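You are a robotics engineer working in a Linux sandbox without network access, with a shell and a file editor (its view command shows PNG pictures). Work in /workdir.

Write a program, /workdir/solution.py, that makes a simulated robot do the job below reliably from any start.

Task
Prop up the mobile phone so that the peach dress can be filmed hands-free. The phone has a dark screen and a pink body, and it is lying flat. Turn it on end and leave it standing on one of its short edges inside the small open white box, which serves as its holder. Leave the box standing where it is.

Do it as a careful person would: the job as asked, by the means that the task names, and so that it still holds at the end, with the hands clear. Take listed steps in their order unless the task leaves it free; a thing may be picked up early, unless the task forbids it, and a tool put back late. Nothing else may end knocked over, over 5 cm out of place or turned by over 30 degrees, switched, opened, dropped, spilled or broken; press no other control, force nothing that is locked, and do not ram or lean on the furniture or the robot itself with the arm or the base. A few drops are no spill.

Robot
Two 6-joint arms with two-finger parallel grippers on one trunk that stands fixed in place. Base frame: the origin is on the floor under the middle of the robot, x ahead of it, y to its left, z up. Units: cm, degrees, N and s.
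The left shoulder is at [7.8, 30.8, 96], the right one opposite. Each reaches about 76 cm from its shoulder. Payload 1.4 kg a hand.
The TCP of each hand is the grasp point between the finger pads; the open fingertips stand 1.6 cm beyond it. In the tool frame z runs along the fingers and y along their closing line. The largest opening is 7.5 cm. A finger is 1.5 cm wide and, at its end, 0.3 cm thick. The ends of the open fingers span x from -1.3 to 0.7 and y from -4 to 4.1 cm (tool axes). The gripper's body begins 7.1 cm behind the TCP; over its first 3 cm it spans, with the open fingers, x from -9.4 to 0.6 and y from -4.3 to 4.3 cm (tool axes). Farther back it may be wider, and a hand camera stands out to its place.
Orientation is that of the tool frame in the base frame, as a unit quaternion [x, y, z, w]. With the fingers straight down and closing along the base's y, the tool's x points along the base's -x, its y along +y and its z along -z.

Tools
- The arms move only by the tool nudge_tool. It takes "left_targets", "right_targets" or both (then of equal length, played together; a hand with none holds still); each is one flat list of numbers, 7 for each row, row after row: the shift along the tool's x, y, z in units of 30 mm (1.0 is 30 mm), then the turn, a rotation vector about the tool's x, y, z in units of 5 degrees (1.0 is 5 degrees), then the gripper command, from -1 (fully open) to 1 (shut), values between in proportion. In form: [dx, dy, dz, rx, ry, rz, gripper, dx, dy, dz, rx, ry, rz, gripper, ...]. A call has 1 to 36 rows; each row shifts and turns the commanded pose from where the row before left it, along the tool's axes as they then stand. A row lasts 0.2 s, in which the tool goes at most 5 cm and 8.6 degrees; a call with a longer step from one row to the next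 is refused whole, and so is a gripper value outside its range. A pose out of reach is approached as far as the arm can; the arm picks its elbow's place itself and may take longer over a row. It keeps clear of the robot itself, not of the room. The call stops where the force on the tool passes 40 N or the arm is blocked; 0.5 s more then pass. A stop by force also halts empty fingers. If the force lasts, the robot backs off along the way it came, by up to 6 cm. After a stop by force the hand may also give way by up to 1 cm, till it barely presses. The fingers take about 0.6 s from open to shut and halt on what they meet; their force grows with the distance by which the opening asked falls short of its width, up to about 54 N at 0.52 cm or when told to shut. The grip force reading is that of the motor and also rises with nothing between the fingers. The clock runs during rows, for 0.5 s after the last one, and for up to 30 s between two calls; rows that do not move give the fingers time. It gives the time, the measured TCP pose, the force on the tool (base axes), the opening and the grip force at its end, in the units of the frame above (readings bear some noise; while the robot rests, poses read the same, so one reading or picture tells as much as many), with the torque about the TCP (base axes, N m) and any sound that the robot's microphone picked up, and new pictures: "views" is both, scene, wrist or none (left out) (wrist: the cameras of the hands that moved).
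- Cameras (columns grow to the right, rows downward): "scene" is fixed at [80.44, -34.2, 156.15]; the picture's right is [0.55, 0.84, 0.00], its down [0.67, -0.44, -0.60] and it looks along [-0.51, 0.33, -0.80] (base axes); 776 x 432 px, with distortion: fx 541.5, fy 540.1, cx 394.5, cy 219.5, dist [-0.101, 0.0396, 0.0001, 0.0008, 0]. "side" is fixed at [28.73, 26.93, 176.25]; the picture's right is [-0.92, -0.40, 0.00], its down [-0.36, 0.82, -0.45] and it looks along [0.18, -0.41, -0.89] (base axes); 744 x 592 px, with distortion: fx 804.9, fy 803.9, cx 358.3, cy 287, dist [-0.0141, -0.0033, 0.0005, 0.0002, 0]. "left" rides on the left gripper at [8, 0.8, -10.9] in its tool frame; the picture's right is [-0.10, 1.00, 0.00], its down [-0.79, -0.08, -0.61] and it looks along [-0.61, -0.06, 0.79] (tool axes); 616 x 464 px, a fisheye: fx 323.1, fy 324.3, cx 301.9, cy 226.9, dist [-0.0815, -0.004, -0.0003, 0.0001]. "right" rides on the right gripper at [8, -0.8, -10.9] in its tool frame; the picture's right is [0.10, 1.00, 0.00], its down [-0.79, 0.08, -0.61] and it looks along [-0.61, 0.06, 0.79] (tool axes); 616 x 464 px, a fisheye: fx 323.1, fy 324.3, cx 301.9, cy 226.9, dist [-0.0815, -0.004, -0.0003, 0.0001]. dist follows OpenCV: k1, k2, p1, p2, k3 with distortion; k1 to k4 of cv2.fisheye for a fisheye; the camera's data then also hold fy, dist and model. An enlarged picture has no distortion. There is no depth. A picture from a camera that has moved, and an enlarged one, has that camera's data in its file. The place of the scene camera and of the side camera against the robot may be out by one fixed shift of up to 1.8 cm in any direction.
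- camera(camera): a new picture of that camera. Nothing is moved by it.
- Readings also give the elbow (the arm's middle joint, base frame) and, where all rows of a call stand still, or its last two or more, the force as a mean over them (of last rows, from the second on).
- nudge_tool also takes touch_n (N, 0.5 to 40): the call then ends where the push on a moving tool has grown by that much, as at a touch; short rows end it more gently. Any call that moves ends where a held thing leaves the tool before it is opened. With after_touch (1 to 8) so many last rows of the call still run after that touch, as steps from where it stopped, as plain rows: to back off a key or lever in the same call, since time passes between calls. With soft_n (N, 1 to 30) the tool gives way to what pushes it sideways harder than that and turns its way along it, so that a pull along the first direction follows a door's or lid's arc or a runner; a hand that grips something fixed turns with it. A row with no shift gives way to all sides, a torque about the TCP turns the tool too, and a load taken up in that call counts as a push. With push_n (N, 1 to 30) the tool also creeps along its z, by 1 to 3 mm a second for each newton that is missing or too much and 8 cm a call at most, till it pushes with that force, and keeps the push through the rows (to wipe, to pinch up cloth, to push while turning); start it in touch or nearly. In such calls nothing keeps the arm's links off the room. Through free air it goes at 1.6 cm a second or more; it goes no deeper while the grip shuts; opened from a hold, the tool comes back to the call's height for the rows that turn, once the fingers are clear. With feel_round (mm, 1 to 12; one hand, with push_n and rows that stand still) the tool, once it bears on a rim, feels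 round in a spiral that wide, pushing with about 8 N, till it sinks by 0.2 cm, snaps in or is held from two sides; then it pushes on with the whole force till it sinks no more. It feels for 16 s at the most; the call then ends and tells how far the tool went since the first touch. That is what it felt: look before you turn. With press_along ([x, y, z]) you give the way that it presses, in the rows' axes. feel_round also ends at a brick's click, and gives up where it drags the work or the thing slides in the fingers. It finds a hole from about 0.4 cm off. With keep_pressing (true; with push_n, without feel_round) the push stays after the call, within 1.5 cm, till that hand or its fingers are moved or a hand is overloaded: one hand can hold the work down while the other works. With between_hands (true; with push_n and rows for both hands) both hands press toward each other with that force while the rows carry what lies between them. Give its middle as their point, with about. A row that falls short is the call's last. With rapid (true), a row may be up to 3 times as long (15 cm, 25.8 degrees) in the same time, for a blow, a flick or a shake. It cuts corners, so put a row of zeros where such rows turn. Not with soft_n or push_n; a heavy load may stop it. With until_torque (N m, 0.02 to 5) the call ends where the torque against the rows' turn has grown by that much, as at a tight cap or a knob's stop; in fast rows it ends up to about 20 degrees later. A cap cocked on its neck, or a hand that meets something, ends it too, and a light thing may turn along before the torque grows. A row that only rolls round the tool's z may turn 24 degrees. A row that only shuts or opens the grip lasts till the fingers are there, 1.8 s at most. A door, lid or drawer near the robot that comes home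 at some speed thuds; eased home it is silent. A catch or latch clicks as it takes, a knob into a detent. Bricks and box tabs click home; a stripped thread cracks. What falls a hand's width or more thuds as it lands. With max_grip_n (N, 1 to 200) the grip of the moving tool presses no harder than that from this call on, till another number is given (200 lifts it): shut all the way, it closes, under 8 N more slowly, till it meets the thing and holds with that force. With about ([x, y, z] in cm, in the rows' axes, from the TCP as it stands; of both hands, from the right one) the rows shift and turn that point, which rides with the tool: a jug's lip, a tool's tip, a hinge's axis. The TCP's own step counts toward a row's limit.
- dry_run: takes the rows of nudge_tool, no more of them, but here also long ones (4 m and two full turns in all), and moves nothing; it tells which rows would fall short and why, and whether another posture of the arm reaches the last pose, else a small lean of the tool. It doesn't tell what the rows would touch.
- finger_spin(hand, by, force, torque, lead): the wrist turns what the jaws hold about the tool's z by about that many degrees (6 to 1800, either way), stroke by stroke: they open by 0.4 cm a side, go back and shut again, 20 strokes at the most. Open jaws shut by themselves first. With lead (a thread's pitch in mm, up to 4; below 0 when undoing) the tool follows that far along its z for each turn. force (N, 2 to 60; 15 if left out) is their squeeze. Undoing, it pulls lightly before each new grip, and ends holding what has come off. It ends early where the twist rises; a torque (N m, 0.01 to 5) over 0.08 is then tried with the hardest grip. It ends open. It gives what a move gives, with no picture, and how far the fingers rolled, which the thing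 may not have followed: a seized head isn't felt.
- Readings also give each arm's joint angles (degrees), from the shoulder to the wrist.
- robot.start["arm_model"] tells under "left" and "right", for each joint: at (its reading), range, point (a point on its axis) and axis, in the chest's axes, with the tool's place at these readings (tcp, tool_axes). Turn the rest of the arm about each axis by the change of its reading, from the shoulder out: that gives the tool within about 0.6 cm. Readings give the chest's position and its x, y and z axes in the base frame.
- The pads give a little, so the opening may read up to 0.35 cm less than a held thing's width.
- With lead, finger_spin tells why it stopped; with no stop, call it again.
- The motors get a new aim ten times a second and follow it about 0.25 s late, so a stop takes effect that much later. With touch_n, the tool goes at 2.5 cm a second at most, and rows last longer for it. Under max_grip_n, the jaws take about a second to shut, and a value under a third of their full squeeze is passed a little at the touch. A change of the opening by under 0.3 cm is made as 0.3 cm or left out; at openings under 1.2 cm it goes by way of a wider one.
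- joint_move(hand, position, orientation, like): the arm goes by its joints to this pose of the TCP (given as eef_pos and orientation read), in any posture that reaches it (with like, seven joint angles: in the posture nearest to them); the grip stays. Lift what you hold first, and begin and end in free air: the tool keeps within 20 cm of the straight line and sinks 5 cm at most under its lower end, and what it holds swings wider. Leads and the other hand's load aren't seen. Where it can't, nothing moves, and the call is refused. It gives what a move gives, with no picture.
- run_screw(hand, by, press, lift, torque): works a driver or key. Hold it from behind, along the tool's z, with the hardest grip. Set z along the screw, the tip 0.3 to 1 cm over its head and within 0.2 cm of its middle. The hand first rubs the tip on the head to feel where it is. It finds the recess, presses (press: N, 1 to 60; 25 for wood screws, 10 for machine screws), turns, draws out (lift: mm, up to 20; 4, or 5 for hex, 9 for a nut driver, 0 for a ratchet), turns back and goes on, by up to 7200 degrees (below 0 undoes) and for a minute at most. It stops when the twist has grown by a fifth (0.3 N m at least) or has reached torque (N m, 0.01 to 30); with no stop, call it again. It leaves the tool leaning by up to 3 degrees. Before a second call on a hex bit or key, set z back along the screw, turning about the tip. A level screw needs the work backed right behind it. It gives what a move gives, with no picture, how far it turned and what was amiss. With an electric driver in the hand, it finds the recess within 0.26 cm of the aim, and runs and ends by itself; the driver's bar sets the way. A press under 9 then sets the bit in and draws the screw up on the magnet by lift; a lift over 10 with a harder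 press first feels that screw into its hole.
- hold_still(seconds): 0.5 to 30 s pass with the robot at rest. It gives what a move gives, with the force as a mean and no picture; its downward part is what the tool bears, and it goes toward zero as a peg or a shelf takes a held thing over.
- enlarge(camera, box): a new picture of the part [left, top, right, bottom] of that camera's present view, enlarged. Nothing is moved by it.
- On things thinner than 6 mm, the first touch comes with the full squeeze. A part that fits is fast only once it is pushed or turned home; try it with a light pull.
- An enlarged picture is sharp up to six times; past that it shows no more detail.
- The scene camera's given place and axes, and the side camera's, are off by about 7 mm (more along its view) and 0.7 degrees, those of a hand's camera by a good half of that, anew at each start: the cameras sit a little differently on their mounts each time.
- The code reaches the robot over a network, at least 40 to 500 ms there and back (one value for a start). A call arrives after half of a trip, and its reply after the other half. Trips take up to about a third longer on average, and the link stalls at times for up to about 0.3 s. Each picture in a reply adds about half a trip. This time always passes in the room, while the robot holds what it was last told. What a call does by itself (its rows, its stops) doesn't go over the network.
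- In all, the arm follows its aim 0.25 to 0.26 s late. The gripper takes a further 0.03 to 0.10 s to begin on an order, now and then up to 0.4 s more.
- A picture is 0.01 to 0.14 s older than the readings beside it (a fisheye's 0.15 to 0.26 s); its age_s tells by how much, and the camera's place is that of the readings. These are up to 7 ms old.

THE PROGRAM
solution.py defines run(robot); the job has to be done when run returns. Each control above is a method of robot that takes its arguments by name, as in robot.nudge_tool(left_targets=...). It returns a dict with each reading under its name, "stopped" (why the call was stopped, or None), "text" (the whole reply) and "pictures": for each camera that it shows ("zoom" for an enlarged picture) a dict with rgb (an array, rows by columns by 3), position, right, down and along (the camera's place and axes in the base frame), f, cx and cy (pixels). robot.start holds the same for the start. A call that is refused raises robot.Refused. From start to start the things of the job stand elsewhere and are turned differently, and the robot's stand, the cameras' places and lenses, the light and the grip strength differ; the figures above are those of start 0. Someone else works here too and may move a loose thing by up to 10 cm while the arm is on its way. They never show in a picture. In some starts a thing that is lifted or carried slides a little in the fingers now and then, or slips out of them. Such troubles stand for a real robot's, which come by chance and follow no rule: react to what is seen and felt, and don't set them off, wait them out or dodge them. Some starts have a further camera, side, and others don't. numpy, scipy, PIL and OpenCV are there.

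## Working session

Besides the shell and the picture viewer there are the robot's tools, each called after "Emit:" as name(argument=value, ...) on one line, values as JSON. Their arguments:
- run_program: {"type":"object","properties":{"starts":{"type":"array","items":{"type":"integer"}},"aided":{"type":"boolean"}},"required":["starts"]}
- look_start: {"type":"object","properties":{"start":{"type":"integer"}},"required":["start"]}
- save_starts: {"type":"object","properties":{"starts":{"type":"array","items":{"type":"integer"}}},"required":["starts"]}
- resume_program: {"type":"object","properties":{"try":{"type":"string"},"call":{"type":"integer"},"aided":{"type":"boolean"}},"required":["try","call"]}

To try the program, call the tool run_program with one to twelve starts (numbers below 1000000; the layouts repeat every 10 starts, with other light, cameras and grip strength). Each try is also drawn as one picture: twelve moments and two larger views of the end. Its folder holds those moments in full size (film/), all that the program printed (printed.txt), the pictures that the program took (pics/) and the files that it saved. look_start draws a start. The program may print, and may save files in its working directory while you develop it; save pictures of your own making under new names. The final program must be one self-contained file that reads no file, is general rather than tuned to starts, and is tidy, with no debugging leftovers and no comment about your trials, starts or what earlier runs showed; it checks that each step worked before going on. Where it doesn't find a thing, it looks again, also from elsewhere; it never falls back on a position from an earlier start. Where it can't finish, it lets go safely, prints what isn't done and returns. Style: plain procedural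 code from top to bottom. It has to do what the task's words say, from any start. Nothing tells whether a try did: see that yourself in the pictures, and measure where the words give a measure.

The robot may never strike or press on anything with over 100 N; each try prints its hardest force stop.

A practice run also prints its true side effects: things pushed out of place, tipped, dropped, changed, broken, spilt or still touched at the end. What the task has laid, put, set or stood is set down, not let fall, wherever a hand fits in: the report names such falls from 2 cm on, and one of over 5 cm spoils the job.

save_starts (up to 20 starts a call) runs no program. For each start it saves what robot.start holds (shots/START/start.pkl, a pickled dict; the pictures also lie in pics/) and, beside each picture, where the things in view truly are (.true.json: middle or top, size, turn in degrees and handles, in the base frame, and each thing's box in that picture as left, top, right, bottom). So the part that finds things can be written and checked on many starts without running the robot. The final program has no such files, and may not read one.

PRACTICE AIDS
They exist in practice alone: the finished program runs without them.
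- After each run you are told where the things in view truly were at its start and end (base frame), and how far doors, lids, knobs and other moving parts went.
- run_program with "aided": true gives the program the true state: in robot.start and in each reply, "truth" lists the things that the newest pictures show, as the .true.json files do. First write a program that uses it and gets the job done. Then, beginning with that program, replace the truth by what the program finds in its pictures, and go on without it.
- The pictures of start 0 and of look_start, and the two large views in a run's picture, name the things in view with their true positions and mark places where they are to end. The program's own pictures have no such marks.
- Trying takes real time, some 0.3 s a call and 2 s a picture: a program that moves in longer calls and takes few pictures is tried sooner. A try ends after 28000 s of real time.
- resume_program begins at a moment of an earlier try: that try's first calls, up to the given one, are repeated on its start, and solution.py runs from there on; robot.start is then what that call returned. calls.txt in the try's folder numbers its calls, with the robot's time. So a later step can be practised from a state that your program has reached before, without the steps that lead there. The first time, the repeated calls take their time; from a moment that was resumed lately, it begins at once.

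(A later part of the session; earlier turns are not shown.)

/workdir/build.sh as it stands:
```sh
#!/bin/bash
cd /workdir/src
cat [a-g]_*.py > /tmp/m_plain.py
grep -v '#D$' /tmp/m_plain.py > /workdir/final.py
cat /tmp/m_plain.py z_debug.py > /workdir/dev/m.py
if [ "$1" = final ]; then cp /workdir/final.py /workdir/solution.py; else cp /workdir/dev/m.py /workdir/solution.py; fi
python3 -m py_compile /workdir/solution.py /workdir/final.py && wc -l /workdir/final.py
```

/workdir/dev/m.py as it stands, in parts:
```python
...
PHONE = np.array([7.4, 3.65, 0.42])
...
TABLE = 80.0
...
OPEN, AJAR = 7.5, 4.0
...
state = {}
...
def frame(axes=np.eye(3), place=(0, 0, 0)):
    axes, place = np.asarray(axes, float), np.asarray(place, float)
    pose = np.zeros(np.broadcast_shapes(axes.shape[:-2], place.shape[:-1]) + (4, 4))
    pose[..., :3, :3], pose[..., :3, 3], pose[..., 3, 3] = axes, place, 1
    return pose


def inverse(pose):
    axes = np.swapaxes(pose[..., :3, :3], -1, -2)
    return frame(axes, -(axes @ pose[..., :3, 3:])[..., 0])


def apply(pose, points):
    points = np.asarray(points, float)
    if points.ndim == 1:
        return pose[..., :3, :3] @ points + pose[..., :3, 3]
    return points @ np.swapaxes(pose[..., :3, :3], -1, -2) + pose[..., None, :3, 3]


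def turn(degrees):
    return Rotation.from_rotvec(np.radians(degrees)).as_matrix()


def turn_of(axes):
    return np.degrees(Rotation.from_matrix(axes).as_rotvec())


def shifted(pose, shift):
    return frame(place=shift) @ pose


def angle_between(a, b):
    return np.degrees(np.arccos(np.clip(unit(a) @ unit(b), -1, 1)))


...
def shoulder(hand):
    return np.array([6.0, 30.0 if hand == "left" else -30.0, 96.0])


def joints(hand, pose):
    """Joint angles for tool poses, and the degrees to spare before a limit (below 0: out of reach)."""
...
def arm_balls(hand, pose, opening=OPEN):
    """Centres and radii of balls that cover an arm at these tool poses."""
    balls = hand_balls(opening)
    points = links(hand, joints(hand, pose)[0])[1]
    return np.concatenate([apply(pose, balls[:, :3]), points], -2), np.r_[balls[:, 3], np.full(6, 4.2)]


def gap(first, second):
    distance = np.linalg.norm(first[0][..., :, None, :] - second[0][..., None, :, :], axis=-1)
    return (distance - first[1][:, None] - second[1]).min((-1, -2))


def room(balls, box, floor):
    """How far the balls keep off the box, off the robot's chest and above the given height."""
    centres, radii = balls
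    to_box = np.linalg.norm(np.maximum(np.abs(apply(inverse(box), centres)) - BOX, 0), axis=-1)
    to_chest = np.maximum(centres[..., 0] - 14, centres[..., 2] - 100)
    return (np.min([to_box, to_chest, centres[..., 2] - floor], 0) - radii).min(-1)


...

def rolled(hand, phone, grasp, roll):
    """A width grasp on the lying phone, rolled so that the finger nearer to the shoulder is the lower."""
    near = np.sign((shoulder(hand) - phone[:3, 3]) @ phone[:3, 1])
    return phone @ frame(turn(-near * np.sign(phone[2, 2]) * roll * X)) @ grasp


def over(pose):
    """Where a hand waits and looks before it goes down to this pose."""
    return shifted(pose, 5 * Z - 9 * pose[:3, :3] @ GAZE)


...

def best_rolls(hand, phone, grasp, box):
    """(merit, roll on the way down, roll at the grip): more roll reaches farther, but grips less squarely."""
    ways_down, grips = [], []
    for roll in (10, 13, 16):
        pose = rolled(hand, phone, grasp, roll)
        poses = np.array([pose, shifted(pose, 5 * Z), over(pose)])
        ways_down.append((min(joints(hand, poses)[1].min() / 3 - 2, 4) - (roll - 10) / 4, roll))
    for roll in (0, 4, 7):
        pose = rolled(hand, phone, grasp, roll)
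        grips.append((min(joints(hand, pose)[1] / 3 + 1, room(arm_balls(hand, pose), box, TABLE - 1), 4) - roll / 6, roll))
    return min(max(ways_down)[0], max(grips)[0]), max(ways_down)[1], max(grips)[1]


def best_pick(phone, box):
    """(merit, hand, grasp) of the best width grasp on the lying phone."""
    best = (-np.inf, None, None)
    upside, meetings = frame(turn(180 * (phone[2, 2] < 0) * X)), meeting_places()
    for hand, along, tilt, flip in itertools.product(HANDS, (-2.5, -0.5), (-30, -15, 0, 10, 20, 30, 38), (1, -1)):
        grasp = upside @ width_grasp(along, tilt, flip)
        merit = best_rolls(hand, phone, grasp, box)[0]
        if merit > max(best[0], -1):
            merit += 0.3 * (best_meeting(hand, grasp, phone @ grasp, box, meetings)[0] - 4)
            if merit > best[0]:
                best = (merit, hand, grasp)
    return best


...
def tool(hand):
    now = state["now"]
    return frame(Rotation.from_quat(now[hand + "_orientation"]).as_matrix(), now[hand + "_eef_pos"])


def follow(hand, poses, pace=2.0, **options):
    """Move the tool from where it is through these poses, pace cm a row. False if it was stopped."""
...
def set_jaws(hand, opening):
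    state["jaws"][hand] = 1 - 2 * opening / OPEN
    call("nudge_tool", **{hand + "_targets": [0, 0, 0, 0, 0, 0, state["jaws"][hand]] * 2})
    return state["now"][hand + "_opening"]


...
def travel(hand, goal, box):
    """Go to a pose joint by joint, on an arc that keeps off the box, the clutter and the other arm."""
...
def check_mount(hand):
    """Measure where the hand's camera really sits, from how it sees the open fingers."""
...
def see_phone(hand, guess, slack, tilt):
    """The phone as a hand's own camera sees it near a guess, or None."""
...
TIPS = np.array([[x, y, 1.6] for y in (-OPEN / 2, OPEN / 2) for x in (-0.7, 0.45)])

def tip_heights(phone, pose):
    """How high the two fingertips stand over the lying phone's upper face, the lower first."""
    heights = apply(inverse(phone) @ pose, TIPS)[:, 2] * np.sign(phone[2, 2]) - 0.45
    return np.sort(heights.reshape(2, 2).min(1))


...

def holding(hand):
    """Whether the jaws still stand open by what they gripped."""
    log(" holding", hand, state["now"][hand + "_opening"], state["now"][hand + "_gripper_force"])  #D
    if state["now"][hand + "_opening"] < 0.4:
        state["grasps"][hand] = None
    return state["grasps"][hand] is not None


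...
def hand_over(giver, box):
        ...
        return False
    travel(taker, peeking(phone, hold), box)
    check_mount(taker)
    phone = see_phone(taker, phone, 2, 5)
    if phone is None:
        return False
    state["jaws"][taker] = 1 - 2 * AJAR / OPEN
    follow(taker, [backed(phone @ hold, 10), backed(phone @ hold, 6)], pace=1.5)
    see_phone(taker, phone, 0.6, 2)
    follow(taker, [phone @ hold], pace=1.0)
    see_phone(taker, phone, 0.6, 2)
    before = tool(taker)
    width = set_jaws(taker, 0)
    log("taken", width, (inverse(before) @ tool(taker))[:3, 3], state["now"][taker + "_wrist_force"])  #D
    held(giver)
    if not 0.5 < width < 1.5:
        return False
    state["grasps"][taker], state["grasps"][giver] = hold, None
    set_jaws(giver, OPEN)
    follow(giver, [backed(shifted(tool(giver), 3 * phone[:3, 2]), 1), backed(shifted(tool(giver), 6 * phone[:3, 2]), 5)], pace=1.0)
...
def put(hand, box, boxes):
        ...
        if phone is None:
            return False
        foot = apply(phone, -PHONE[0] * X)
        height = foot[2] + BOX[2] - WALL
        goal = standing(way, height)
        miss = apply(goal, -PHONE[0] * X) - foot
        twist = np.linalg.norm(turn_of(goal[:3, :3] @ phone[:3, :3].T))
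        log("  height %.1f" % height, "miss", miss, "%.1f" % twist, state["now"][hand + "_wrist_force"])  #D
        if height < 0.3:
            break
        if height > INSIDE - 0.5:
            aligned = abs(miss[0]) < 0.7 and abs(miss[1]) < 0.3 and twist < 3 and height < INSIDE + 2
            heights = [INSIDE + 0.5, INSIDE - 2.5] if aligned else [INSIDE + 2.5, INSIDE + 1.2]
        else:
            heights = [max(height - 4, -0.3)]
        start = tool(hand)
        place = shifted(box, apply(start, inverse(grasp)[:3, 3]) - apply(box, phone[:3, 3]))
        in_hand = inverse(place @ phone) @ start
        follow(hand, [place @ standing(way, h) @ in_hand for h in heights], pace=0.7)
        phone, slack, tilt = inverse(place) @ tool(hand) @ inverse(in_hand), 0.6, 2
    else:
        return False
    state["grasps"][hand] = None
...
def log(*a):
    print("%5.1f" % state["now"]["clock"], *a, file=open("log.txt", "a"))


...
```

Emit:
resume_program(try="010_start11", call=13, aided=true)

```text
start 11: the program ran to its end; ended at 41 s after 35 calls; force stops 0; side effects: phone is still touched; spectacle case lid is still touched; picture: runs/011_start11/film.png
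truly, at the start (base frame, cm): phone middle [49.0, 1.0, 84.6], turned -90.0 degrees; small gift box top [40.9, -21.1, 80.3], turned 166.0 degrees; small gift box middle [40.9, -21.1, 84.8], turned 166.0 degrees; record key middle [49.0, -4.8, 85.2], slid to -0.0 (shut 0.0, open 0.2); glasses case lid middle [49.0, 1.0, 83.5], turned to -0.0 degrees (shut 0.0, open 105.0); tape dispenser middle [47.0, -46.0, 83.6], turned -90.0 degrees; glasses case middle [49.0, 1.0, 81.0], turned -90.0 degrees; polish dauber middle [67.0, -23.0, 83.7], turned -90.0 degrees; third bench drawer middle [55.8, -16.3, 67.3], slid to -0.0 (shut 0.0, open 34.0); polish lid middle [68.0, -14.0, 81.5], turned -90.0 degrees; polish tin middle [68.0, -14.0, 80.8], turned -90.0 degrees; second bench drawer middle [55.8, 34.2, 67.3], slid to 0.0 (shut 0.0, open 34.0)
truly, at the end (base frame, cm): phone middle [49.5, 0.9, 84.6], turned -89.0 degrees; small gift box top [40.9, -21.1, 80.3], turned 166.0 degrees; glasses case lid middle [49.0, 1.0, 83.5], turned to -0.0 degrees (shut 0.0, open 105.0); record key middle [49.6, -4.9, 85.2], slid to -0.0 (shut 0.0, open 0.2); glasses case middle [49.0, 1.0, 81.0], turned -90.0 degrees; small gift box middle [40.9, -21.1, 84.8], turned 166.0 degrees; polish lid middle [68.0, -14.0, 81.5], turned -90.0 degrees; polish tin middle [68.0, -14.0, 80.8], turned -90.0 degrees; third bench drawer middle [55.8, -16.3, 67.3], slid to -0.0 (shut 0.0, open 34.0); tape dispenser middle [47.0, -46.0, 83.6], turned -90.0 degrees; polish dauber middle [67.0, -23.0, 83.7], turned -90.0 degrees; shoe brush middle [77.5, -20.0, 82.0], turned -85.0 degrees; second bench drawer middle [55.8, 34.2, 67.3], slid to 0.0 (shut 0.0, open 34.0)
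truly, parts that move: record key slides from 0 (shut) to 2 (open) mm: -0 at the start, -0 to -0 on the way, -0 at the end; glasses case lid turns from 0 (shut) to 105 (open) degrees: -0 at the start, -0 to -0 on the way, -0 at the end; third bench drawer slides from 0 (shut) to 340 (open) mm: -0 at the start, -0 to -0 on the way, -0 at the end; second bench drawer slides from 0 (shut) to 340 (open) mm: 0 at the start, 0 to 0 on the way, 0 at the end
```

```bash
cd /workdir && grep -v 'TRUE\| see' runs/011_start11/log.txt | cut -c1-260
```

```text
 22.4 grasp [ 0.79  0.   -0.62]
 22.4 start tool [48.14 -0.53 89.19] tips y [ 4.35  4.22 -3.04 -3.16] z [1.82 1.12 3.14 2.45] [-0.2, 0.0, 1.9] [('phone', [49.0, 1.0, 84.6], -90.0, 0), ('glass', [49.0, 1.0, 81.0], -90.0, 0)]
 26.5 down tool [48.16 -0.4  87.22] tips y [ 4.39  4.26 -2.99 -3.12] z [-0.2  -0.89  1.14  0.45] [0.6, -1.2, 0.8] [('phone', [49.0, 1.0, 84.6], -90.0, 0), ('glass', [49.0, 1.0, 81.0], -90.0, 0)]
 28.1 push tool [48.18 -0.35 87.03] tips y [ 4.37  4.25 -3.01 -3.13] z [-0.35 -1.04  0.96  0.27] [-4.9, 1.6, 0.4] [('phone', [49.0, 1.0, 84.6], -90.0, 0), ('glass', [49.0, 1.0, 81.0], -90.0, 0)]
 29.9 push tool [48.42 -0.36 87.01] tips y [ 4.16  4.04 -3.22 -3.34] z [-0.4  -1.09  0.94  0.25] [-5.0, 1.7, 0.7] [('phone', [49.0, 1.0, 84.6], -90.0, 0), ('glass', [49.0, 1.0, 81.0], -90.0, 0)]
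 31.5 push tool [48.76 -0.41 86.98] tips y [ 3.88  3.76 -3.5  -3.62] z [-0.42 -1.11  0.91  0.22] [-5.5, 2.6, 0.8] [('phone', [49.1, 1.0, 84.6], -90.0, 0), ('glass', [49.0, 1.0, 81.0], -90.0, 0)]
 33.2 push tool [48.95 -0.44 86.82] tips y [ 3.71  3.59 -3.68 -3.8 ] z [-0.56 -1.25  0.73  0.04] [-5.4, 2.9, 1.1] [('phone', [49.1, 1.0, 84.6], -90.0, 0), ('glass', [49.0, 1.0, 81.0], -90.0, 0)]
 34.8 push tool [49.04 -0.45 86.7 ] tips y [ 3.67  3.56 -3.73 -3.84] z [-0.63 -1.32  0.59 -0.09] [-10.3, 3.6, 0.0] [('phone', [49.1, 1.0, 84.6], -90.0, 0), ('glass', [49.0, 1.0, 81.0], -90.0, 0)]
 36.5 push tool [49.19 -0.5  86.65] tips y [ 3.74  3.62 -3.67 -3.79] z [-0.62 -1.3   0.58 -0.11] [-8.5, 2.4, -0.5] [('phone', [49.3, 0.9, 84.6], -89.0, 0), ('glass', [49.0, 1.0, 81.0], -90.0, 0)]
 38.2 push tool [49.38 -0.57 86.61] tips y [ 3.68  3.55 -3.73 -3.86] z [-0.68 -1.37  0.49 -0.2 ] [-5.8, 1.0, 0.9] [('phone', [49.4, 0.9, 84.6], -89.0, 0), ('glass', [49.0, 1.0, 81.0], -90.0, 0)]
 39.9 push tool [49.48 -0.57 86.55] tips y [ 3.71  3.58 -3.7  -3.83] z [-0.69 -1.38  0.44 -0.25] [-6.8, 1.2, -0.1] [('phone', [49.5, 0.9, 84.6], -89.0, 0), ('glass', [49.0, 1.0, 81.0], -90.0, 0)]
```

```bash
cd /workdir && for s in 18 13 7; do echo == $s; grep -v '  reg \|holding' runs/010_start$s/log.txt | cut -c1-200 | sed -n '/put /,$p' | tail -9; done
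```

```text
== 18
108.0  rel 0.48 centre [ 0.26 -0.53  3.16] true [ 0.33 -0.58  3.  ] tilt 80 foot [-1.08 -0.42 -4.12] up [ 0.18 -0.02  0.98] moved [-0.01 -0.08 -0.02] [-0.01  0.08  0.2 ]
108.0   height 0.4 miss [0.75 0.42 0.  ] 1.9 [-3.4, 1.8, 6.3]
111.2  rel 0.48 centre [ 0.19 -0.53  3.19] true [ 0.23 -0.59  3.  ] tilt 80 foot [-1.15 -0.44 -4.09] up [ 0.18 -0.01  0.98] moved [ 0.01 -0.06  0.09] [-0.15  0.11  0.03]
111.2   height 0.5 miss [0.83 0.44 0.  ] 2.0 [-1.6, 0.3, 9.7]
114.5       TRUE phone [46.2, -21.5, 87.8] -5.0 80
114.5  rel 0.47 centre [ 0.17 -0.57  3.01] true [ 0.13 -0.59  3.  ] tilt 80 foot [-1.17 -0.44 -4.27] up [ 0.18 -0.02  0.98] moved [-0.01  0.09 -0.13] [0.48 0.21 0.23]
114.5   height 0.3 miss [0.85 0.44 0.  ] 1.9 [-4.3, 1.0, 8.8]
122.8       TRUE phone [45.0, -21.3, 87.2] -5.0 63
122.8  rel 0.63 centre [ 0.97 -0.6   2.47] true [ 0.96 -0.62  2.4 ] tilt 63 foot [-2.42 -0.59 -4.1 ] up [ 0.46 -0.    0.89] moved [ 0.8  -0.03 -0.53] [ 2.93 16.61 11.4 ]
== 13
 76.0   height 7.6 miss [-0.02  0.31  0.  ] 0.7 [-1.1, -0.3, -0.1]
 79.5       TRUE phone [52.8, -8.5, 91.2] -76.0 87
 79.5  rel 0.39 centre [ 0.61 -0.26  6.4 ] true [ 0.66 -0.31  6.4 ] tilt 87 foot [ 0.09 -0.3  -0.98] up [0.07 0.   1.  ] moved [-0.18 -0.09 -0.02] [-0.03  0.26 -0.9 ]
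 79.5   height 3.6 miss [0.19 0.3  0.  ] 1.0 [-3.5, -2.5, -0.1]
 83.1       TRUE phone [53.0, -8.2, 87.9] -71.0 87
 83.1  rel 0.38 centre [ 0.85 -0.54  3.05] true [ 0.93 -0.55  3.1 ] tilt 87 foot [ 0.36 -0.64 -4.33] up [0.07 0.01 1.  ] moved [-0.05 -0.05  0.03] [-0.19  0.    0.04]
 83.1   height 0.2 miss [0.07 0.64 0.  ] 1.0 [0.2, 0.2, 1.2]
 90.8       TRUE phone [53.1, -8.6, 87.8] 106.0 90
 90.8  rel 0.57 centre [ 0.47 -0.61  3.  ] true [ 0.51 -0.59  3.  ] tilt 90 foot [ 0.35 -0.64 -4.4 ] up [0.02 0.   1.  ] moved [-0.38 -0.07 -0.05] [ 0.52 -2.88 -0.  ]
== 7
 68.5   height 7.0 miss [0.  0.3 0. ] 1.1 [3.6, 1.5, 1.9]
 71.0       TRUE phone [49.0, -18.1, 91.5] -99.0 86
 71.0  rel 0.45 centre [ 0.7  -0.05  5.52] true [ 0.73 -0.01  6.7 ] tilt 86 foot [ 0.16 -0.09 -1.86] up [0.07 0.   1.  ] moved [-0.1  -0.01 -0.93] [0.34 0.78 0.16]
 71.0   height 2.7 miss [0.16 0.09 0.  ] 0.5 [0.9, -0.1, 0.3]
 73.4       TRUE phone [49.2, -17.9, 88.6] -105.0 86
 73.4  rel 0.40 centre [ 0.87 -0.2   2.55] true [ 0.97 -0.15  3.8 ] tilt 86 foot [ 0.32 -0.19 -4.83] up [ 0.07 -0.    1.  ] moved [-0.09 -0.03 -0.08] [-0.17 -0.06  0.05]
 73.4   height -0.3 miss [0.12 0.19 0.  ] 0.2 [-1.4, -1.3, 1.3]
 79.6       TRUE phone [49.1, -18.4, 87.8] 77.0 90
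 79.6  rel 0.44 centre [ 0.58 -0.22  3.  ] true [ 0.46 -0.19  3.  ] tilt 90 foot [ 0.68 -0.24 -4.4 ] up [-0.01  0.    1.  ] moved [-0.29 -0.01  0.45] [-0.23 -5.01 -0.05]
```

```bash
cd /workdir && for s in 0 2 7; do echo == $s; grep -v '  reg ' runs/007_start$s/log.txt | cut -c1-200 | sed -n '/plan/,$p' | tail -11; tail -6 runs/007_start$s/calls.txt; done; grep -n "def pick" -A45 runs/007_start7/solution.py | grep -n "shut" -A6
```

```text
== 0
 17.9  aim [ 0.2  -0.07 -1.6 ] [1.18 1.32 0.73] 40.4
 19.6 see left 0.70 [-0.04  0.02 -0.05] [-0.16  0.12 -0.24]
 19.6  aim [ 0.01 -0.05  0.09] [-0.34 -0.34 -0.1 ] 39.1
 22.8 see left 0.56 [0.01 0.69 0.03] [-0.48  0.44  0.33]
 22.8  down [-2.5  -2.39] [-3.15  0.04 -0.57] [-7.5, 1.8, 0.6]
 24.3  shut 7.26
 27.5 stopped left stopped in row 10 (left hand): the held thing left the tool; the commanded pose is now the measured one
 27.5       TRUE phone [52.8, 11.3, 84.6] -97.0 0
 27.5 box scene 0.81 [ 45.01 -24.78  84.55] [0.03 0.88 3.4 ]
 27.5 box side 0.78 [ 45.81 -25.16  84.15] [-0.14 -0.03  3.39]
 27.5  holding left 0.0 38.4
16 24.3 s nudge_tool
17 27.5 s nudge_tool
18 27.7 s camera
19 27.9 s camera
20 28.6 s enlarge
21 29.4 s enlarge
== 2
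 21.5 see left 0.77 [0.11 0.05 0.01] [0.02 0.03 0.1 ]
 21.5  aim [-0.03 -0.08 -0.05] [-0.2  -0.09  0.15] 27.1
 24.6 see left 0.69 [ 0.04  0.11 -0.25] [-0.05 -0.05  0.45]
 24.6  down [-1.5  -0.45] [-0.87  0.08  1.11] [-3.4, 1.6, 2.1]
 26.1  shut 7.28
 29.4       TRUE phone [46.7, 16.3, 83.5] -94.0 41
 29.4       TRUE phone [45.7, 16.8, 80.5] -103.0 0
 29.4 box scene 0.73 [ 44.26 -18.48  83.46] [ -0.28   0.09 103.96]
 29.4 box side 0.77 [ 43.16 -18.82  83.73] [  0.05   0.27 104.32]
 29.4  holding left 6.38 0.0
 29.4 see left 0.32 [-1.03  0.04  0.35] [ 0.42  2.   -1.16]
18 29.4 s nudge_tool
19 29.5 s camera
20 29.7 s camera
21 30.4 s enlarge
22 31.1 s enlarge
23 31.5 s enlarge
== 7
 17.7  aim [-0.02  0.55 -0.65] [0.21 0.71 1.09] 36.6
 19.8 see left 0.77 [ 0.02 -0.08  0.12] [-0.02 -0.25 -0.21]
 19.8  aim [ 0.04 -0.06  0.3 ] [ 0.03 -0.44 -0.05] 38.5
 22.7 see left 0.72 [-0.05  0.18 -0.13] [-0.13  0.22 -0.17]
 22.7  down [-1.8  -1.71] [-0.65  0.    0.36] [-5.1, 2.4, 0.0]
 24.1  shut 7.28
 28.0 stopped left stopped in row 14 (left hand): the held thing left the tool; the commanded pose is now the measured one
 28.0       TRUE phone [42.7, 14.5, 80.5] -100.0 0
 28.0 box scene 0.74 [ 51.94 -19.51  83.78] [-1.08 -0.16 75.35]
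 28.0 box side 0.76 [ 49.75 -19.94  84.13] [-0.42  0.09 75.58]
 28.0  holding left 0.0 41.1
15 24.1 s nudge_tool
16 28.0 s nudge_tool
17 28.1 s camera
18 28.3 s camera
19 28.9 s enlarge
20 29.6 s enlarge
28:758-            log(" shut", width)  #D
29-759-            if width > 6.5:
30-760-                state["grasps"][hand] = inverse(phone) @ tool(hand)
31-761-                follow(hand, [shifted(tool(hand), 2 * Z), over(tool(hand))], pace=1.0)
32-762-                return True
33-763-            set_jaws(hand, OPEN)
34-764-        follow(hand, [shifted(tool(hand), 3 * Z)], pace=1.0)
```

```bash
cd /workdir && cat /tmp/t1.py | head -30; cat /tmp/t6.py; ls shots | head -30; cat runs/010_start7/calls.txt | tail -3; ls -la --time-style=full-iso runs/010_start*/calls.txt | cut -c30-
```

```text
from m import *
import time
np.set_printoptions(precision=1,suppress=True,linewidth=200)
L=[(54,6,44.9,-25.6,-177),(49,1,40.9,-21.1,166),(54,6,44.9,-18.2,-76),(54,11,52.6,-9.2,-81),(59,11,52.8,-6.4,109),(54,11,47.6,-2.8,105),(54,1,49.1,-30.4,26),(49,6,48.8,-18.8,75),(54,6,46.2,-22.1,-3),(49,1,48,-16.5,113)]
def scene(i):
    l=L[i];return frame(turn(90*Z),[l[0],l[1],84.55]),frame(turn(l[4]*Z),[l[2],l[3],84.85])
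if __name__=='__main__':
  for i in range(10):
    ph,box=scene(i);print('layout',i)
    for f in(1,-1):
        s=''
        for a in range(-75,76,15):
            c=put_choices('right',face_grasp(a,f),box)
            d=np.array([80,25,0])-box[:3,3]
            good=[m for m,fa in c if (box@standing(fa,0))[:3,2]@d<0];bad=[m for m,fa in c if (box@standing(fa,0))[:3,2]@d>=0]
            s+=' %4.1f/%4.1f'%(max(max(good),-9),max(max(bad),-9))
        print('  put f',f,s)
    for f in(1,-1):
        s=''
        for th in (0,10,20,30,40):
            s+=' |'
            for roll in(-12,-6,0):
                T=ph@width_grasp(0,th,f,roll)
                s+=' %4.1f'%ease('left',np.array([T,shifted(T,3*Z)]),box,80).min()
        print('  pick f',f,s)
import sys;sys.path.insert(0,'/workdir/dev')
from t1 import *
state['dress']=np.array([80,25,80.])
def desc(G): 
    return 'x%.1f th%.0f f%d'%(G[0,3],np.degrees(np.arcsin(-G[0,2])),np.sign(G[0,0]))
for i in range(10):
    ph,box=scene(i);t=time.time();state['holds']=rank_holds(box);t1=time.time()
    m,h,G=best_pick(ph,box);t2=time.time()
    m2,P,H=best_meeting(h,G,ph@G,box,meeting_places(best_meeting(h,G,ph@G,box,meeting_places())[1]))
    m3,way=best_put(OTHER[h],H,box)
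    T=P@G;state['now']={h+'_eef_pos':T[:3,3],h+'_orientation':Rotation.from_matrix(T[:3,:3]).as_quat()}
    W=best_watch(h,box[:3,3]+7*Z,box[:3,0],box,[box@standing(way,k)@H for k in(0,13)]+[P@H])
    print(i,'%.1f %s %s'%(m,h,desc(G)),np.array(best_rolls(h,ph,G,box)),'| %.1f'%m2,P[:3,3],P[:3,2],'a%.0f f%d'%(heading(-H[:3,2]),H[2,1]),'gap %.1f %.1f'%(gap(arm_balls(h,P@G),arm_balls(OTHER[h],P@H,AJAR)),gap(arm_balls(h,P@G),arm_balls(OTHER[h],peeking(P,H)))),'| %.1f'%m3,way,(box@standing(way,0))[:3,2]@(state['dress']-box[:3,3])<0,'W',W[:3,3],joints(h,W)[1].round(),'%.1f'%(t2-t1))
0
1
10
11
12
13
14
15
16
17
18
19
2
3
4
5
6
7
8
9
60 79.7 s enlarge
61 79.9 s enlarge
62 80.1 s enlarge
 1970-01-01 00:00:00.000000000 +0000 runs/010_start0/calls.txt
 1970-01-01 00:00:00.000000000 +0000 runs/010_start11/calls.txt
 1970-01-01 00:00:00.000000000 +0000 runs/010_start13/calls.txt
 1970-01-01 00:00:00.000000000 +0000 runs/010_start15/calls.txt
 1970-01-01 00:00:00.000000000 +0000 runs/010_start16/calls.txt
 1970-01-01 00:00:00.000000000 +0000 runs/010_start18/calls.txt
 1970-01-01 00:00:00.000000000 +0000 runs/010_start2/calls.txt
 1970-01-01 00:00:00.000000000 +0000 runs/010_start7/calls.txt
```

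```bash
cd /workdir && python3 - <<'E'
import re
p='src/c_plan.py'; s=open(p).read()
a=s.index('def rolled('); b=s.index('def over(')
s=s[:a]+'''def outward(hand, phone):
    """The half turn that gives the lying phone's frame its z up and its y away from the hand's shoulder."""
    up, out = np.sign(phone[2, 2]), np.sign((phone[:3, 3] - shoulder(hand)) @ phone[:3, 1])
    return frame(np.diag([up * out, out, up]))


def rolled(hand, phone, grasp, roll):
    """A width grasp on the lying phone, rolled so that the finger nearer to the shoulder is the lower."""
    half_turn = outward(hand, phone)
    return phone @ half_turn @ frame(turn(roll * X)) @ half_turn @ grasp


'''+s[b:]
a=s.index('def best_rolls('); b=s.index('def best_pick(')
s=s[:a]+'''def best_rolls(hand, phone, grasp, box):
    """(merit, roll on the way down, roll at the grip): more roll reaches farther, but grips less squarely."""
    ways_down, grips = [], []
    for roll in (10, 13, 16):
        pose = rolled(hand, phone, grasp, roll)
        poses = np.array([pose, shifted(pose, 5 * Z), over(pose)])
        ways_down.append((min(joints(hand, poses)[1].min() / 3 - 4, 4) - (roll - 10) / 4, roll))
    for roll in (0, 4, 7, 10, 13) if raised(phone) else (0, 2):
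        pose = rolled(hand, phone, grasp, roll)
        grips.append((min(joints(hand, pose)[1] / 3 - 2, room(arm_balls(hand, pose), box, TABLE - 1), 4) - roll / 6, roll))
    return min(max(ways_down)[0], max(grips)[0]), max(max(ways_down)[1], max(grips)[1]), max(grips)[1]


'''+s[b:]
s=s.replace('''def outward(hand, phone):''','''def raised(phone):
    """Whether the phone lies on something rather than on the table."""
    return phone[2, 3] > TABLE + 2.8


def outward(hand, phone):''')
open(p,'w').write(s)

p='src/g_task.py'; s=open(p).read()
a=s.index('def tip_heights('); b=s.index('def holding(')
s=s[:a]+'''def fingertips(lying, pose):
    """The near finger's gap to the lying phone, and the heights of the near and the far tip over its upper face."""
    tips = apply(inverse(lying) @ pose, TIPS).reshape(2, 2, 3)
    near, far = sorted((finger[finger[:, 2].argmin()] - 0.45 * Z for finger in tips), key=lambda tip: tip[1])
    return -PHONE[1] - near[1] + max(-near[2] - 0.95, 0) * (far[2] - near[2]) / OPEN, near[2], far[2]


def straddling(lying, grasp, roll, finger, height, gap):
    """The rolled grasp with one tip (1 near, 2 far) at this height and the near finger at this gap."""
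    pose = lying @ frame(turn(roll * X)) @ grasp
    pose = shifted(pose, (height - fingertips(lying, pose)[finger]) * lying[:3, 2])
    return shifted(pose, (fingertips(lying, pose)[0] - gap) * lying[:3, 1])


def straddle(hand, phone, grasp, box):
    """Bring the barely wider jaws round the phone. Gives whether that worked, and the phone as last seen.

    The near finger goes down beside it and closes up to its edge, which leads the far finger past the other."""
    half_turn, normal = outward(hand, phone), phone[:3, 2]
    _, slant, roll = best_rolls(hand, phone, grasp, box)
    grasp, depth = half_turn @ grasp, 1.9 - 0.06 * roll if raised(phone) else 1.0
    log("rolls %.1f" % _, slant, roll)  #D
    stages = [(6, (slant, 1, 0.9, 0.6), lambda gap, near, far: abs(gap - 0.6) < 0.3 and abs(near - 0.9) < 0.5),
              (3, (slant, 1, -0.7, 0.45), lambda gap, near, far: near < -0.35),
              (4, (slant, 1, -0.65, -0.25), lambda gap, near, far: gap < 0.06),
              (2, (max(slant - 6, roll), 2, -0.45, -0.2), lambda gap, near, far: far < -0.35),
              (2, (roll, 2, -depth, 0), lambda gap, near, far: far < 0.4 - depth)]
    for stage, (tries, aim, reached) in enumerate(stages):
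        for attempt in range(tries + 1):
            goal, tips = straddling(phone @ half_turn, grasp, *aim), fingertips(phone @ half_turn, tool(hand))
            step = inverse(tool(hand)) @ goal
            twist = np.linalg.norm(turn_of(step[:3, :3]))
            log(" stage", stage, np.array(tips), "step", (goal - tool(hand))[:3, 3], "%.1f" % twist, "spare %.0f" % joints(hand, tool(hand))[1], state["now"][hand + "_wrist_force"])  #D
            if reached(*tips) and (stage > 0 or twist < 1.8 and np.linalg.norm(step[:3, 3]) < 0.9):
                break
            if attempt == tries:
                return stage == 4 and tips[2] < -0.55, phone
            if stage == 0:
                follow(hand, [shifted(goal, 2 * Z), shifted(goal, 0.3 * Z)], pace=1.2)
            else:
                follow(hand, [goal], pace=0.5)
            phone = see_phone(hand, phone, 0.7, 3)
            if phone is None or angle_between(phone[:3, 2], normal) > 5:
                return False, phone
    return True, phone


def pick(hand, phone, grasp, box):
    """Take the lying phone by its width and lift it."""
    set_jaws(hand, OPEN)
    travel(hand, over(rolled(hand, phone, grasp, best_rolls(hand, phone, grasp, box)[1])), box)
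    check_mount(hand)
    for attempt in range(3):
        seen = see_phone(hand, phone, 2.0, 4)
        if seen is None:
            return False
        round_it, phone = straddle(hand, seen, grasp, box)
        if round_it:
            width = set_jaws(hand, 0)
            log(" shut", width)  #D
            if width > 6.5:
                state["grasps"][hand] = inverse(phone) @ tool(hand)
                follow(hand, [shifted(tool(hand), 2 * Z), over(tool(hand))], pace=1.0)
                return holding(hand)
            set_jaws(hand, OPEN)
        phone = seen
        follow(hand, [shifted(tool(hand), 3 * Z), over(rolled(hand, phone, grasp, best_rolls(hand, phone, grasp, box)[1]))], pace=1.0)
    return False


'''+s[b:]
s=s.replace("if height < 0.3:","if height < 0.75:")
s=s.replace("heights = [max(height - 4, -0.3)]","heights = [max(height - 4, 0)]")
s=s.replace('''    see_phone(taker, phone, 0.6, 2)
    follow(taker, [phone @ hold], pace=1.0)
    see_phone(taker, phone, 0.6, 2)
''','''    follow(taker, [phone @ hold], pace=1.0)
''')
open(p,'w').write(s)
E
./build.sh; cd dev; cp m.py /tmp/m.py; python3 /tmp/t6.py
```

```text
887 /workdir/final.py
0 2.5 left x-0.5 th38 f1 [ 3.3 10.   4. ] | 1.2 [49.3  7.  94.5] [0.4 0.4 0.8] a40 f1 gap 2.3 5.1 | 2.8 (168, -9) False W [ 44.  12. 110.] 18.0 0.4
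1 3.3 left x-0.5 th38 f1 [ 4. 10.  0.] | 1.8 [53.6  9.2 93.6] [0.3 0.3 0.9] a30 f1 gap 2.2 5.5 | 3.4 (180, -4) False W [ 26.   6. 110.] 55.0 0.4
2 2.1 left x-2.5 th38 f1 [ 3.3 10.   4. ] | 0.0 [47.6  7.  93.1] [ 0.1 -0.3  0.9] a60 f-1 gap -0.3 2.7 | 3.5 (0, -4) True W [ 44.   6. 110.] 13.0 0.3
3 2.8 left x-2.5 th38 f1 [ 4. 10.  0.] | -0.0 [47.6  7.  93.1] [ 0.1 -0.3  0.9] a60 f-1 gap -0.3 2.7 | 3.5 (0, -4) True W [ 44.  12. 110.] 28.0 0.3
4 -0.2 left x-0.5 th38 f1 [ 1.2 16.  13. ] | -0.2 [50.4 11.2 92.7] [ 0.2 -0.2  1. ] a60 f-1 gap -0.5 2.5 | 3.5 (180, -4) True W [ 44.  18. 110.] 20.0 0.3
5 2.7 left x-2.5 th38 f1 [ 4. 10.  0.] | -0.0 [47.6  7.  93.1] [ 0.1 -0.3  0.9] a60 f-1 gap -0.3 2.7 | 3.5 (180, -4) True W [ 38.  18. 110.] 25.0 0.3
6 2.1 left x-0.5 th38 f1 [ 2.8 13.   7. ] | 1.6 [50.   5.8 93.5] [0.2 0.4 0.9] a30 f1 gap 2.2 5.5 | 3.6 (180, 9) True W [ 50.  12. 104.] 14.0 0.4
7 3.3 left x-0.5 th20 f1 [ 4. 10.  0.] | 1.9 [45.7  8.5 93.7] [0.3 0.4 0.9] a50 f-1 gap 1.5 6.0 | 4.0 (180, -4) True W [ 44.   6. 110.] 21.0 0.4
8 2.5 left x-0.5 th38 f1 [ 3.3 10.   4. ] | 1.4 [53.6  9.2 93.6] [0.3 0.3 0.9] a30 f1 gap 2.2 5.5 | 3.1 (-12, -4) False W [ 26.   0. 110.] 59.0 0.4
9 3.0 left x-0.5 th30 f1 [ 4. 10.  0.] | 1.0 [44.   8.1 93.2] [0.3 0.1 0.9] a50 f-1 gap 0.2 3.7 | 4.0 (180, -4) True W [ 44.   6. 110.] 22.0 0.3
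```

Emit:
run_program(starts=[4,14,11,6,20,22], aided=true)

```text
start 4: the program ran to its end; ended at 51 s after 32 calls; force stops 0; side effects: phone is still touched; picture: runs/012_start4/film.png
truly, at the start (base frame, cm): phone middle [59.0, 11.0, 84.6], turned -90.0 degrees; small gift box top [52.8, -6.4, 80.3], turned 109.0 degrees; small gift box middle [52.8, -6.4, 84.8], turned 109.0 degrees; record key middle [59.0, 5.2, 85.2], slid to -0.0 (shut 0.0, open 0.2); glasses case lid middle [59.0, 11.0, 83.5], turned to -0.0 degrees (shut 0.0, open 105.0); glasses case middle [59.0, 11.0, 81.0], turned -90.0 degrees; tape dispenser middle [57.0, -36.0, 83.6], turned -90.0 degrees
truly, at the end (base frame, cm): phone middle [44.3, 6.2, 91.4], turned -28.0 degrees; small gift box top [52.8, -6.4, 80.3], turned 109.0 degrees; record key middle [49.5, 3.5, 91.2], slid to -0.0 (shut 0.0, open 0.2); small gift box middle [52.8, -6.4, 84.8], turned 109.0 degrees; glasses case lid middle [59.0, 11.0, 83.5], turned to -0.0 degrees (shut 0.0, open 105.0); glasses case middle [59.0, 11.0, 81.0], turned -90.0 degrees; third bench drawer middle [65.8, -6.3, 67.3], slid to -0.0 (shut 0.0, open 34.0); polish lid middle [78.0, -4.0, 81.5], turned -90.0 degrees; polish tin middle [78.0, -4.0, 80.8], turned -90.0 degrees; polish dauber middle [77.0, -13.0, 83.7], turned -90.0 degrees; tape dispenser middle [57.0, -36.0, 83.6], turned -90.0 degrees
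truly, parts that move: record key slides from 0 (shut) to 2 (open) mm: -0 at the start, -0 to -0 on the way, -0 at the end; glasses case lid turns from 0 (shut) to 105 (open) degrees: -0 at the start, -0 to -0 on the way, -0 at the end; second bench drawer slides from 0 (shut) to 340 (open) mm: 0 at the start, 0 to 0 on the way, 0 at the end; third bench drawer slides from 0 (shut) to 340 (open) mm: -0 at the start, -0 to -0 on the way, -0 at the end
hand over

start 14: the program ran to its end; ended at 36 s after 25 calls; force stops 0; side effects: none; picture: runs/012_start14/film.png
truly, at the start (base frame, cm): phone middle [59.0, 11.0, 84.6], turned -90.0 degrees; small gift box top [52.8, -6.4, 80.3], turned 109.0 degrees; small gift box middle [52.8, -6.4, 84.8], turned 109.0 degrees; glasses case lid middle [59.0, 11.0, 83.5], turned to -0.0 degrees (shut 0.0, open 105.0); record key middle [59.0, 5.2, 85.2], slid to -0.0 (shut 0.0, open 0.2); glasses case middle [59.0, 11.0, 81.0], turned -90.0 degrees; tape dispenser middle [57.0, -36.0, 83.6], turned -90.0 degrees
truly, at the end (base frame, cm): phone middle [68.9, 10.7, 80.5], turned -82.0 degrees; small gift box top [52.8, -6.4, 80.3], turned 109.0 degrees; glasses case lid middle [61.3, 10.7, 83.5], turned to -0.0 degrees (shut 0.0, open 105.0); glasses case middle [61.3, 10.7, 81.0], turned -85.0 degrees; record key middle [69.7, 5.0, 81.1], slid to -0.0 (shut 0.0, open 0.2); small gift box middle [52.8, -6.4, 84.8], turned 109.0 degrees; polish lid middle [78.0, -4.0, 81.5], turned -90.0 degrees; polish tin middle [78.0, -4.0, 80.8], turned -90.0 degrees; second bench drawer middle [65.8, 44.2, 67.3], slid to 0.0 (shut 0.0, open 34.0); third bench drawer middle [65.8, -6.3, 67.3],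 slid to -0.0 (shut 0.0, open 34.0); tape dispenser middle [57.0, -36.0, 83.6], turned -90.0 degrees; polish dauber middle [77.0, -13.0, 83.7], turned -90.0 degrees; shoe brush middle [87.5, -10.0, 82.0], turned -85.0 degrees
truly, parts that move: glasses case lid turns from 0 (shut) to 105 (open) degrees: -0 at the start, -0 to -0 on the way, -0 at the end; record key slides from 0 (shut) to 2 (open) mm: -0 at the start, -0 to -0 on the way, -0 at the end; third bench drawer slides from 0 (shut) to 340 (open) mm: -0 at the start, -0 to -0 on the way, -0 at the end; second bench drawer slides from 0 (shut) to 340 (open) mm: 0 at the start, 0 to 0 on the way, 0 at the end
pick

start 11: the program ran to its end; ended at 107 s after 81 calls; force stops 0; side effects: none; picture: runs/012_start11/film.png
truly, at the start (base frame, cm): phone middle [49.0, 1.0, 84.6], turned -90.0 degrees; small gift box top [40.9, -21.1, 80.3], turned 166.0 degrees; small gift box middle [40.9, -21.1, 84.8], turned 166.0 degrees; record key middle [49.0, -4.8, 85.2], slid to -0.0 (shut 0.0, open 0.2); glasses case lid middle [49.0, 1.0, 83.5], turned to -0.0 degrees (shut 0.0, open 105.0); tape dispenser middle [47.0, -46.0, 83.6], turned -90.0 degrees; glasses case middle [49.0, 1.0, 81.0], turned -90.0 degrees; polish dauber middle [67.0, -23.0, 83.7], turned -90.0 degrees; third bench drawer middle [55.8, -16.3, 67.3], slid to -0.0 (shut 0.0, open 34.0); polish lid middle [68.0, -14.0, 81.5], turned -90.0 degrees; polish tin middle [68.0, -14.0, 80.8], turned -90.0 degrees; second bench drawer middle [55.8, 34.2, 67.3], slid to 0.0 (shut 0.0, open 34.0)
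truly, at the end (base frame, cm): phone middle [40.9, -20.9, 87.8], turned -173.0 degrees; small gift box top [40.9, -21.1, 80.3], turned 166.0 degrees; small gift box middle [40.9, -21.1, 84.8], turned 166.0 degrees; record key middle [41.5, -21.1, 82.0], slid to -0.0 (shut 0.0, open 0.2); tape dispenser middle [47.0, -46.0, 83.6], turned -90.0 degrees; glasses case lid middle [49.2, 1.0, 83.5], turned to -0.0 degrees (shut 0.0, open 105.0); polish dauber middle [67.0, -23.0, 83.7], turned -90.0 degrees; glasses case middle [49.2, 1.0, 81.0], turned -90.0 degrees; polish lid middle [68.0, -14.0, 81.5], turned -90.0 degrees; polish tin middle [68.0, -14.0, 80.8], turned -90.0 degrees; third bench drawer middle [55.8, -16.3, 67.3], slid to -0.0 (shut 0.0, open 34.0); shoe brush middle [77.5, -20.0, 82.0], turned -85.0 degrees
truly, parts that move: record key slides from 0 (shut) to 2 (open) mm: -0 at the start, -0 to -0 on the way, -0 at the end; glasses case lid turns from 0 (shut) to 105 (open) degrees: -0 at the start, -0 to -0 on the way, -0 at the end; third bench drawer slides from 0 (shut) to 340 (open) mm: -0 at the start, -0 to -0 on the way, -0 at the end; second bench drawer slides from 0 (shut) to 340 (open) mm: 0 at the start, 0 to 0 on the way, 0 at the end

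start 6: the program ran to its end; ended at 63 s after 54 calls; force stops 0; side effects: none; picture: runs/012_start6/film.png
truly, at the start (base frame, cm): phone middle [54.0, 1.0, 84.6], turned -90.0 degrees; small gift box top [49.1, -30.4, 80.3], turned 26.0 degrees; small gift box middle [49.1, -30.4, 84.8], turned 26.0 degrees; record key middle [54.0, -4.8, 85.2], slid to -0.0 (shut 0.0, open 0.2); tape dispenser middle [52.0, -46.0, 83.6], turned -90.0 degrees; glasses case lid middle [54.0, 1.0, 83.5], turned to -0.0 degrees (shut 0.0, open 105.0); glasses case middle [54.0, 1.0, 81.0], turned -90.0 degrees; polish dauber middle [72.0, -23.0, 83.7], turned -90.0 degrees; third bench drawer middle [60.8, -16.3, 67.3], slid to -0.0 (shut 0.0, open 34.0); second bench drawer middle [60.8, 34.2, 67.3], slid to 0.0 (shut 0.0, open 34.0)
truly, at the end (base frame, cm): phone middle [55.6, 2.0, 84.6], turned -89.0 degrees; small gift box top [49.1, -30.4, 80.3], turned 26.0 degrees; glasses case lid middle [54.9, 0.7, 83.5], turned to -0.0 degrees (shut 0.0, open 105.0); glasses case middle [54.9, 0.7, 81.0], turned -87.0 degrees; record key middle [55.8, -3.8, 85.2], slid to -0.0 (shut 0.0, open 0.2); small gift box middle [49.1, -30.4, 84.8], turned 26.0 degrees; polish lid middle [73.0, -14.0, 81.5], turned -90.0 degrees; polish tin middle [73.0, -14.0, 80.8], turned -90.0 degrees; tape dispenser middle [52.0, -46.0, 83.6], turned -90.0 degrees; second bench drawer middle [60.8, 34.2, 67.3], slid to 0.0 (shut 0.0, open 34.0); third bench drawer middle [60.8, -16.3, 67.3], slid to -0.0 (shut 0.0, open 34.0); polish dauber middle [72.0, -23.0, 83.7], turned -90.0 degrees; shoe brush middle [82.5, -20.0, 82.0], turned -85.0 degrees; right yoke tassel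 cord middle [82.4, 41.1, 80.5]
truly, parts that move: record key slides from 0 (shut) to 2 (open) mm: -0 at the start, -0 to -0 on the way, -0 at the end; glasses case lid turns from 0 (shut) to 105 (open) degrees: -0 at the start, -0 to -0 on the way, -0 at the end; third bench drawer slides from 0 (shut) to 340 (open) mm: -0 at the start, -0 to -0 on the way, -0 at the end; second bench drawer slides from 0 (shut) to 340 (open) mm: 0 at the start, 0 to 0 on the way, 0 at the end
pick

start 20: the program ran to its end; ended at 87 s after 60 calls; force stops 0; side effects: none; picture: runs/012_start20/film.png
truly, at the start (base frame, cm): phone middle [54.0, 6.0, 84.6], turned -90.0 degrees; small gift box top [44.9, -25.6, 80.3], turned -177.0 degrees; small gift box middle [44.9, -25.6, 84.8], turned -177.0 degrees; tape dispenser middle [52.0, -41.0, 83.6], turned -90.0 degrees; record key middle [54.0, 0.2, 85.2], slid to -0.0 (shut 0.0, open 0.2); glasses case lid middle [54.0, 6.0, 83.5], turned to -0.0 degrees (shut 0.0, open 105.0); glasses case middle [54.0, 6.0, 81.0], turned -90.0 degrees
truly, at the end (base frame, cm): phone middle [43.9, -25.8, 87.2], turned 4.0 degrees; small gift box top [44.9, -25.6, 80.3], turned -176.0 degrees; small gift box middle [44.9, -25.6, 84.8], turned -176.0 degrees; record key middle [47.1, -25.6, 82.3], slid to -0.0 (shut 0.0, open 0.2); tape dispenser middle [52.0, -41.0, 83.6], turned -90.0 degrees; polish dauber middle [72.0, -18.0, 83.7], turned -90.0 degrees; glasses case lid middle [54.0, 6.0, 83.5], turned to -0.0 degrees (shut 0.0, open 105.0); glasses case middle [54.0, 6.0, 81.0], turned -90.0 degrees; polish lid middle [73.0, -9.0, 81.5], turned -90.0 degrees; polish tin middle [73.0, -9.0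, 80.8], turned -90.0 degrees; third bench drawer middle [60.8, -11.3, 67.3], slid to -0.0 (shut 0.0, open 34.0)
truly, parts that move: record key slides from 0 (shut) to 2 (open) mm: -0 at the start, -0 to -0 on the way, -0 at the end; glasses case lid turns from 0 (shut) to 105 (open) degrees: -0 at the start, -0 to -0 on the way, -0 at the end; second bench drawer slides from 0 (shut) to 340 (open) mm: 0 at the start, 0 to 0 on the way, 0 at the end; third bench drawer slides from 0 (shut) to 340 (open) mm: -0 at the start, -0 to -0 on the way, -0 at the end

start 22: the program ran to its end; ended at 59 s after 66 calls; force stops 0; side effects: none; picture: runs/012_start22/film.png
truly, at the start (base frame, cm): phone middle [54.0, 6.0, 84.6], turned -90.0 degrees; small gift box top [44.9, -18.2, 80.3], turned -76.0 degrees; small gift box middle [44.9, -18.2, 84.8], turned -76.0 degrees; record key middle [54.0, 0.2, 85.2], slid to -0.0 (shut 0.0, open 0.2); glasses case lid middle [54.0, 6.0, 83.5], turned to -0.0 degrees (shut 0.0, open 105.0); glasses case middle [54.0, 6.0, 81.0], turned -90.0 degrees; tape dispenser middle [52.0, -41.0, 83.6], turned -90.0 degrees
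truly, at the end (base frame, cm): phone middle [55.7, 6.1, 84.6], turned -82.0 degrees; small gift box top [44.9, -18.2, 80.3], turned -76.0 degrees; glasses case lid middle [54.3, 5.8, 83.5], turned to -0.0 degrees (shut 0.0, open 105.0); glasses case middle [54.3, 5.8, 81.0], turned -89.0 degrees; record key middle [56.5, 0.3, 85.2], slid to -0.0 (shut 0.0, open 0.2); polish lid middle [73.0, -9.0, 81.5], turned -90.0 degrees; polish tin middle [73.0, -9.0, 80.8], turned -90.0 degrees; small gift box middle [44.9, -18.2, 84.8], turned -76.0 degrees; tape dispenser middle [52.0, -41.0, 83.6], turned -90.0 degrees; third bench drawer middle [60.8, -11.3, 67.3], slid to -0.0 (shut 0.0, open 34.0); polish dauber middle [72.0, -18.0, 83.7], turned -90.0 degrees; second bench drawer middle [60.8, 39.2, 67.3], slid to 0.0 (shut 0.0, open 34.0); shoe brush middle [82.5, -15.0, 82.0], turned -85.0 degrees
truly, parts that move: record key slides from 0 (shut) to 2 (open) mm: -0 at the start, -0 to -0 on the way, -0 at the end; glasses case lid turns from 0 (shut) to 105 (open) degrees: -0 at the start, -0 to -0 on the way, -0 at the end; third bench drawer slides from 0 (shut) to 340 (open) mm: -0 at the start, -0 to -0 on the way, -0 at the end; second bench drawer slides from 0 (shut) to 340 (open) mm: 0 at the start, 0 to 0 on the way, 0 at the end
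pick
```

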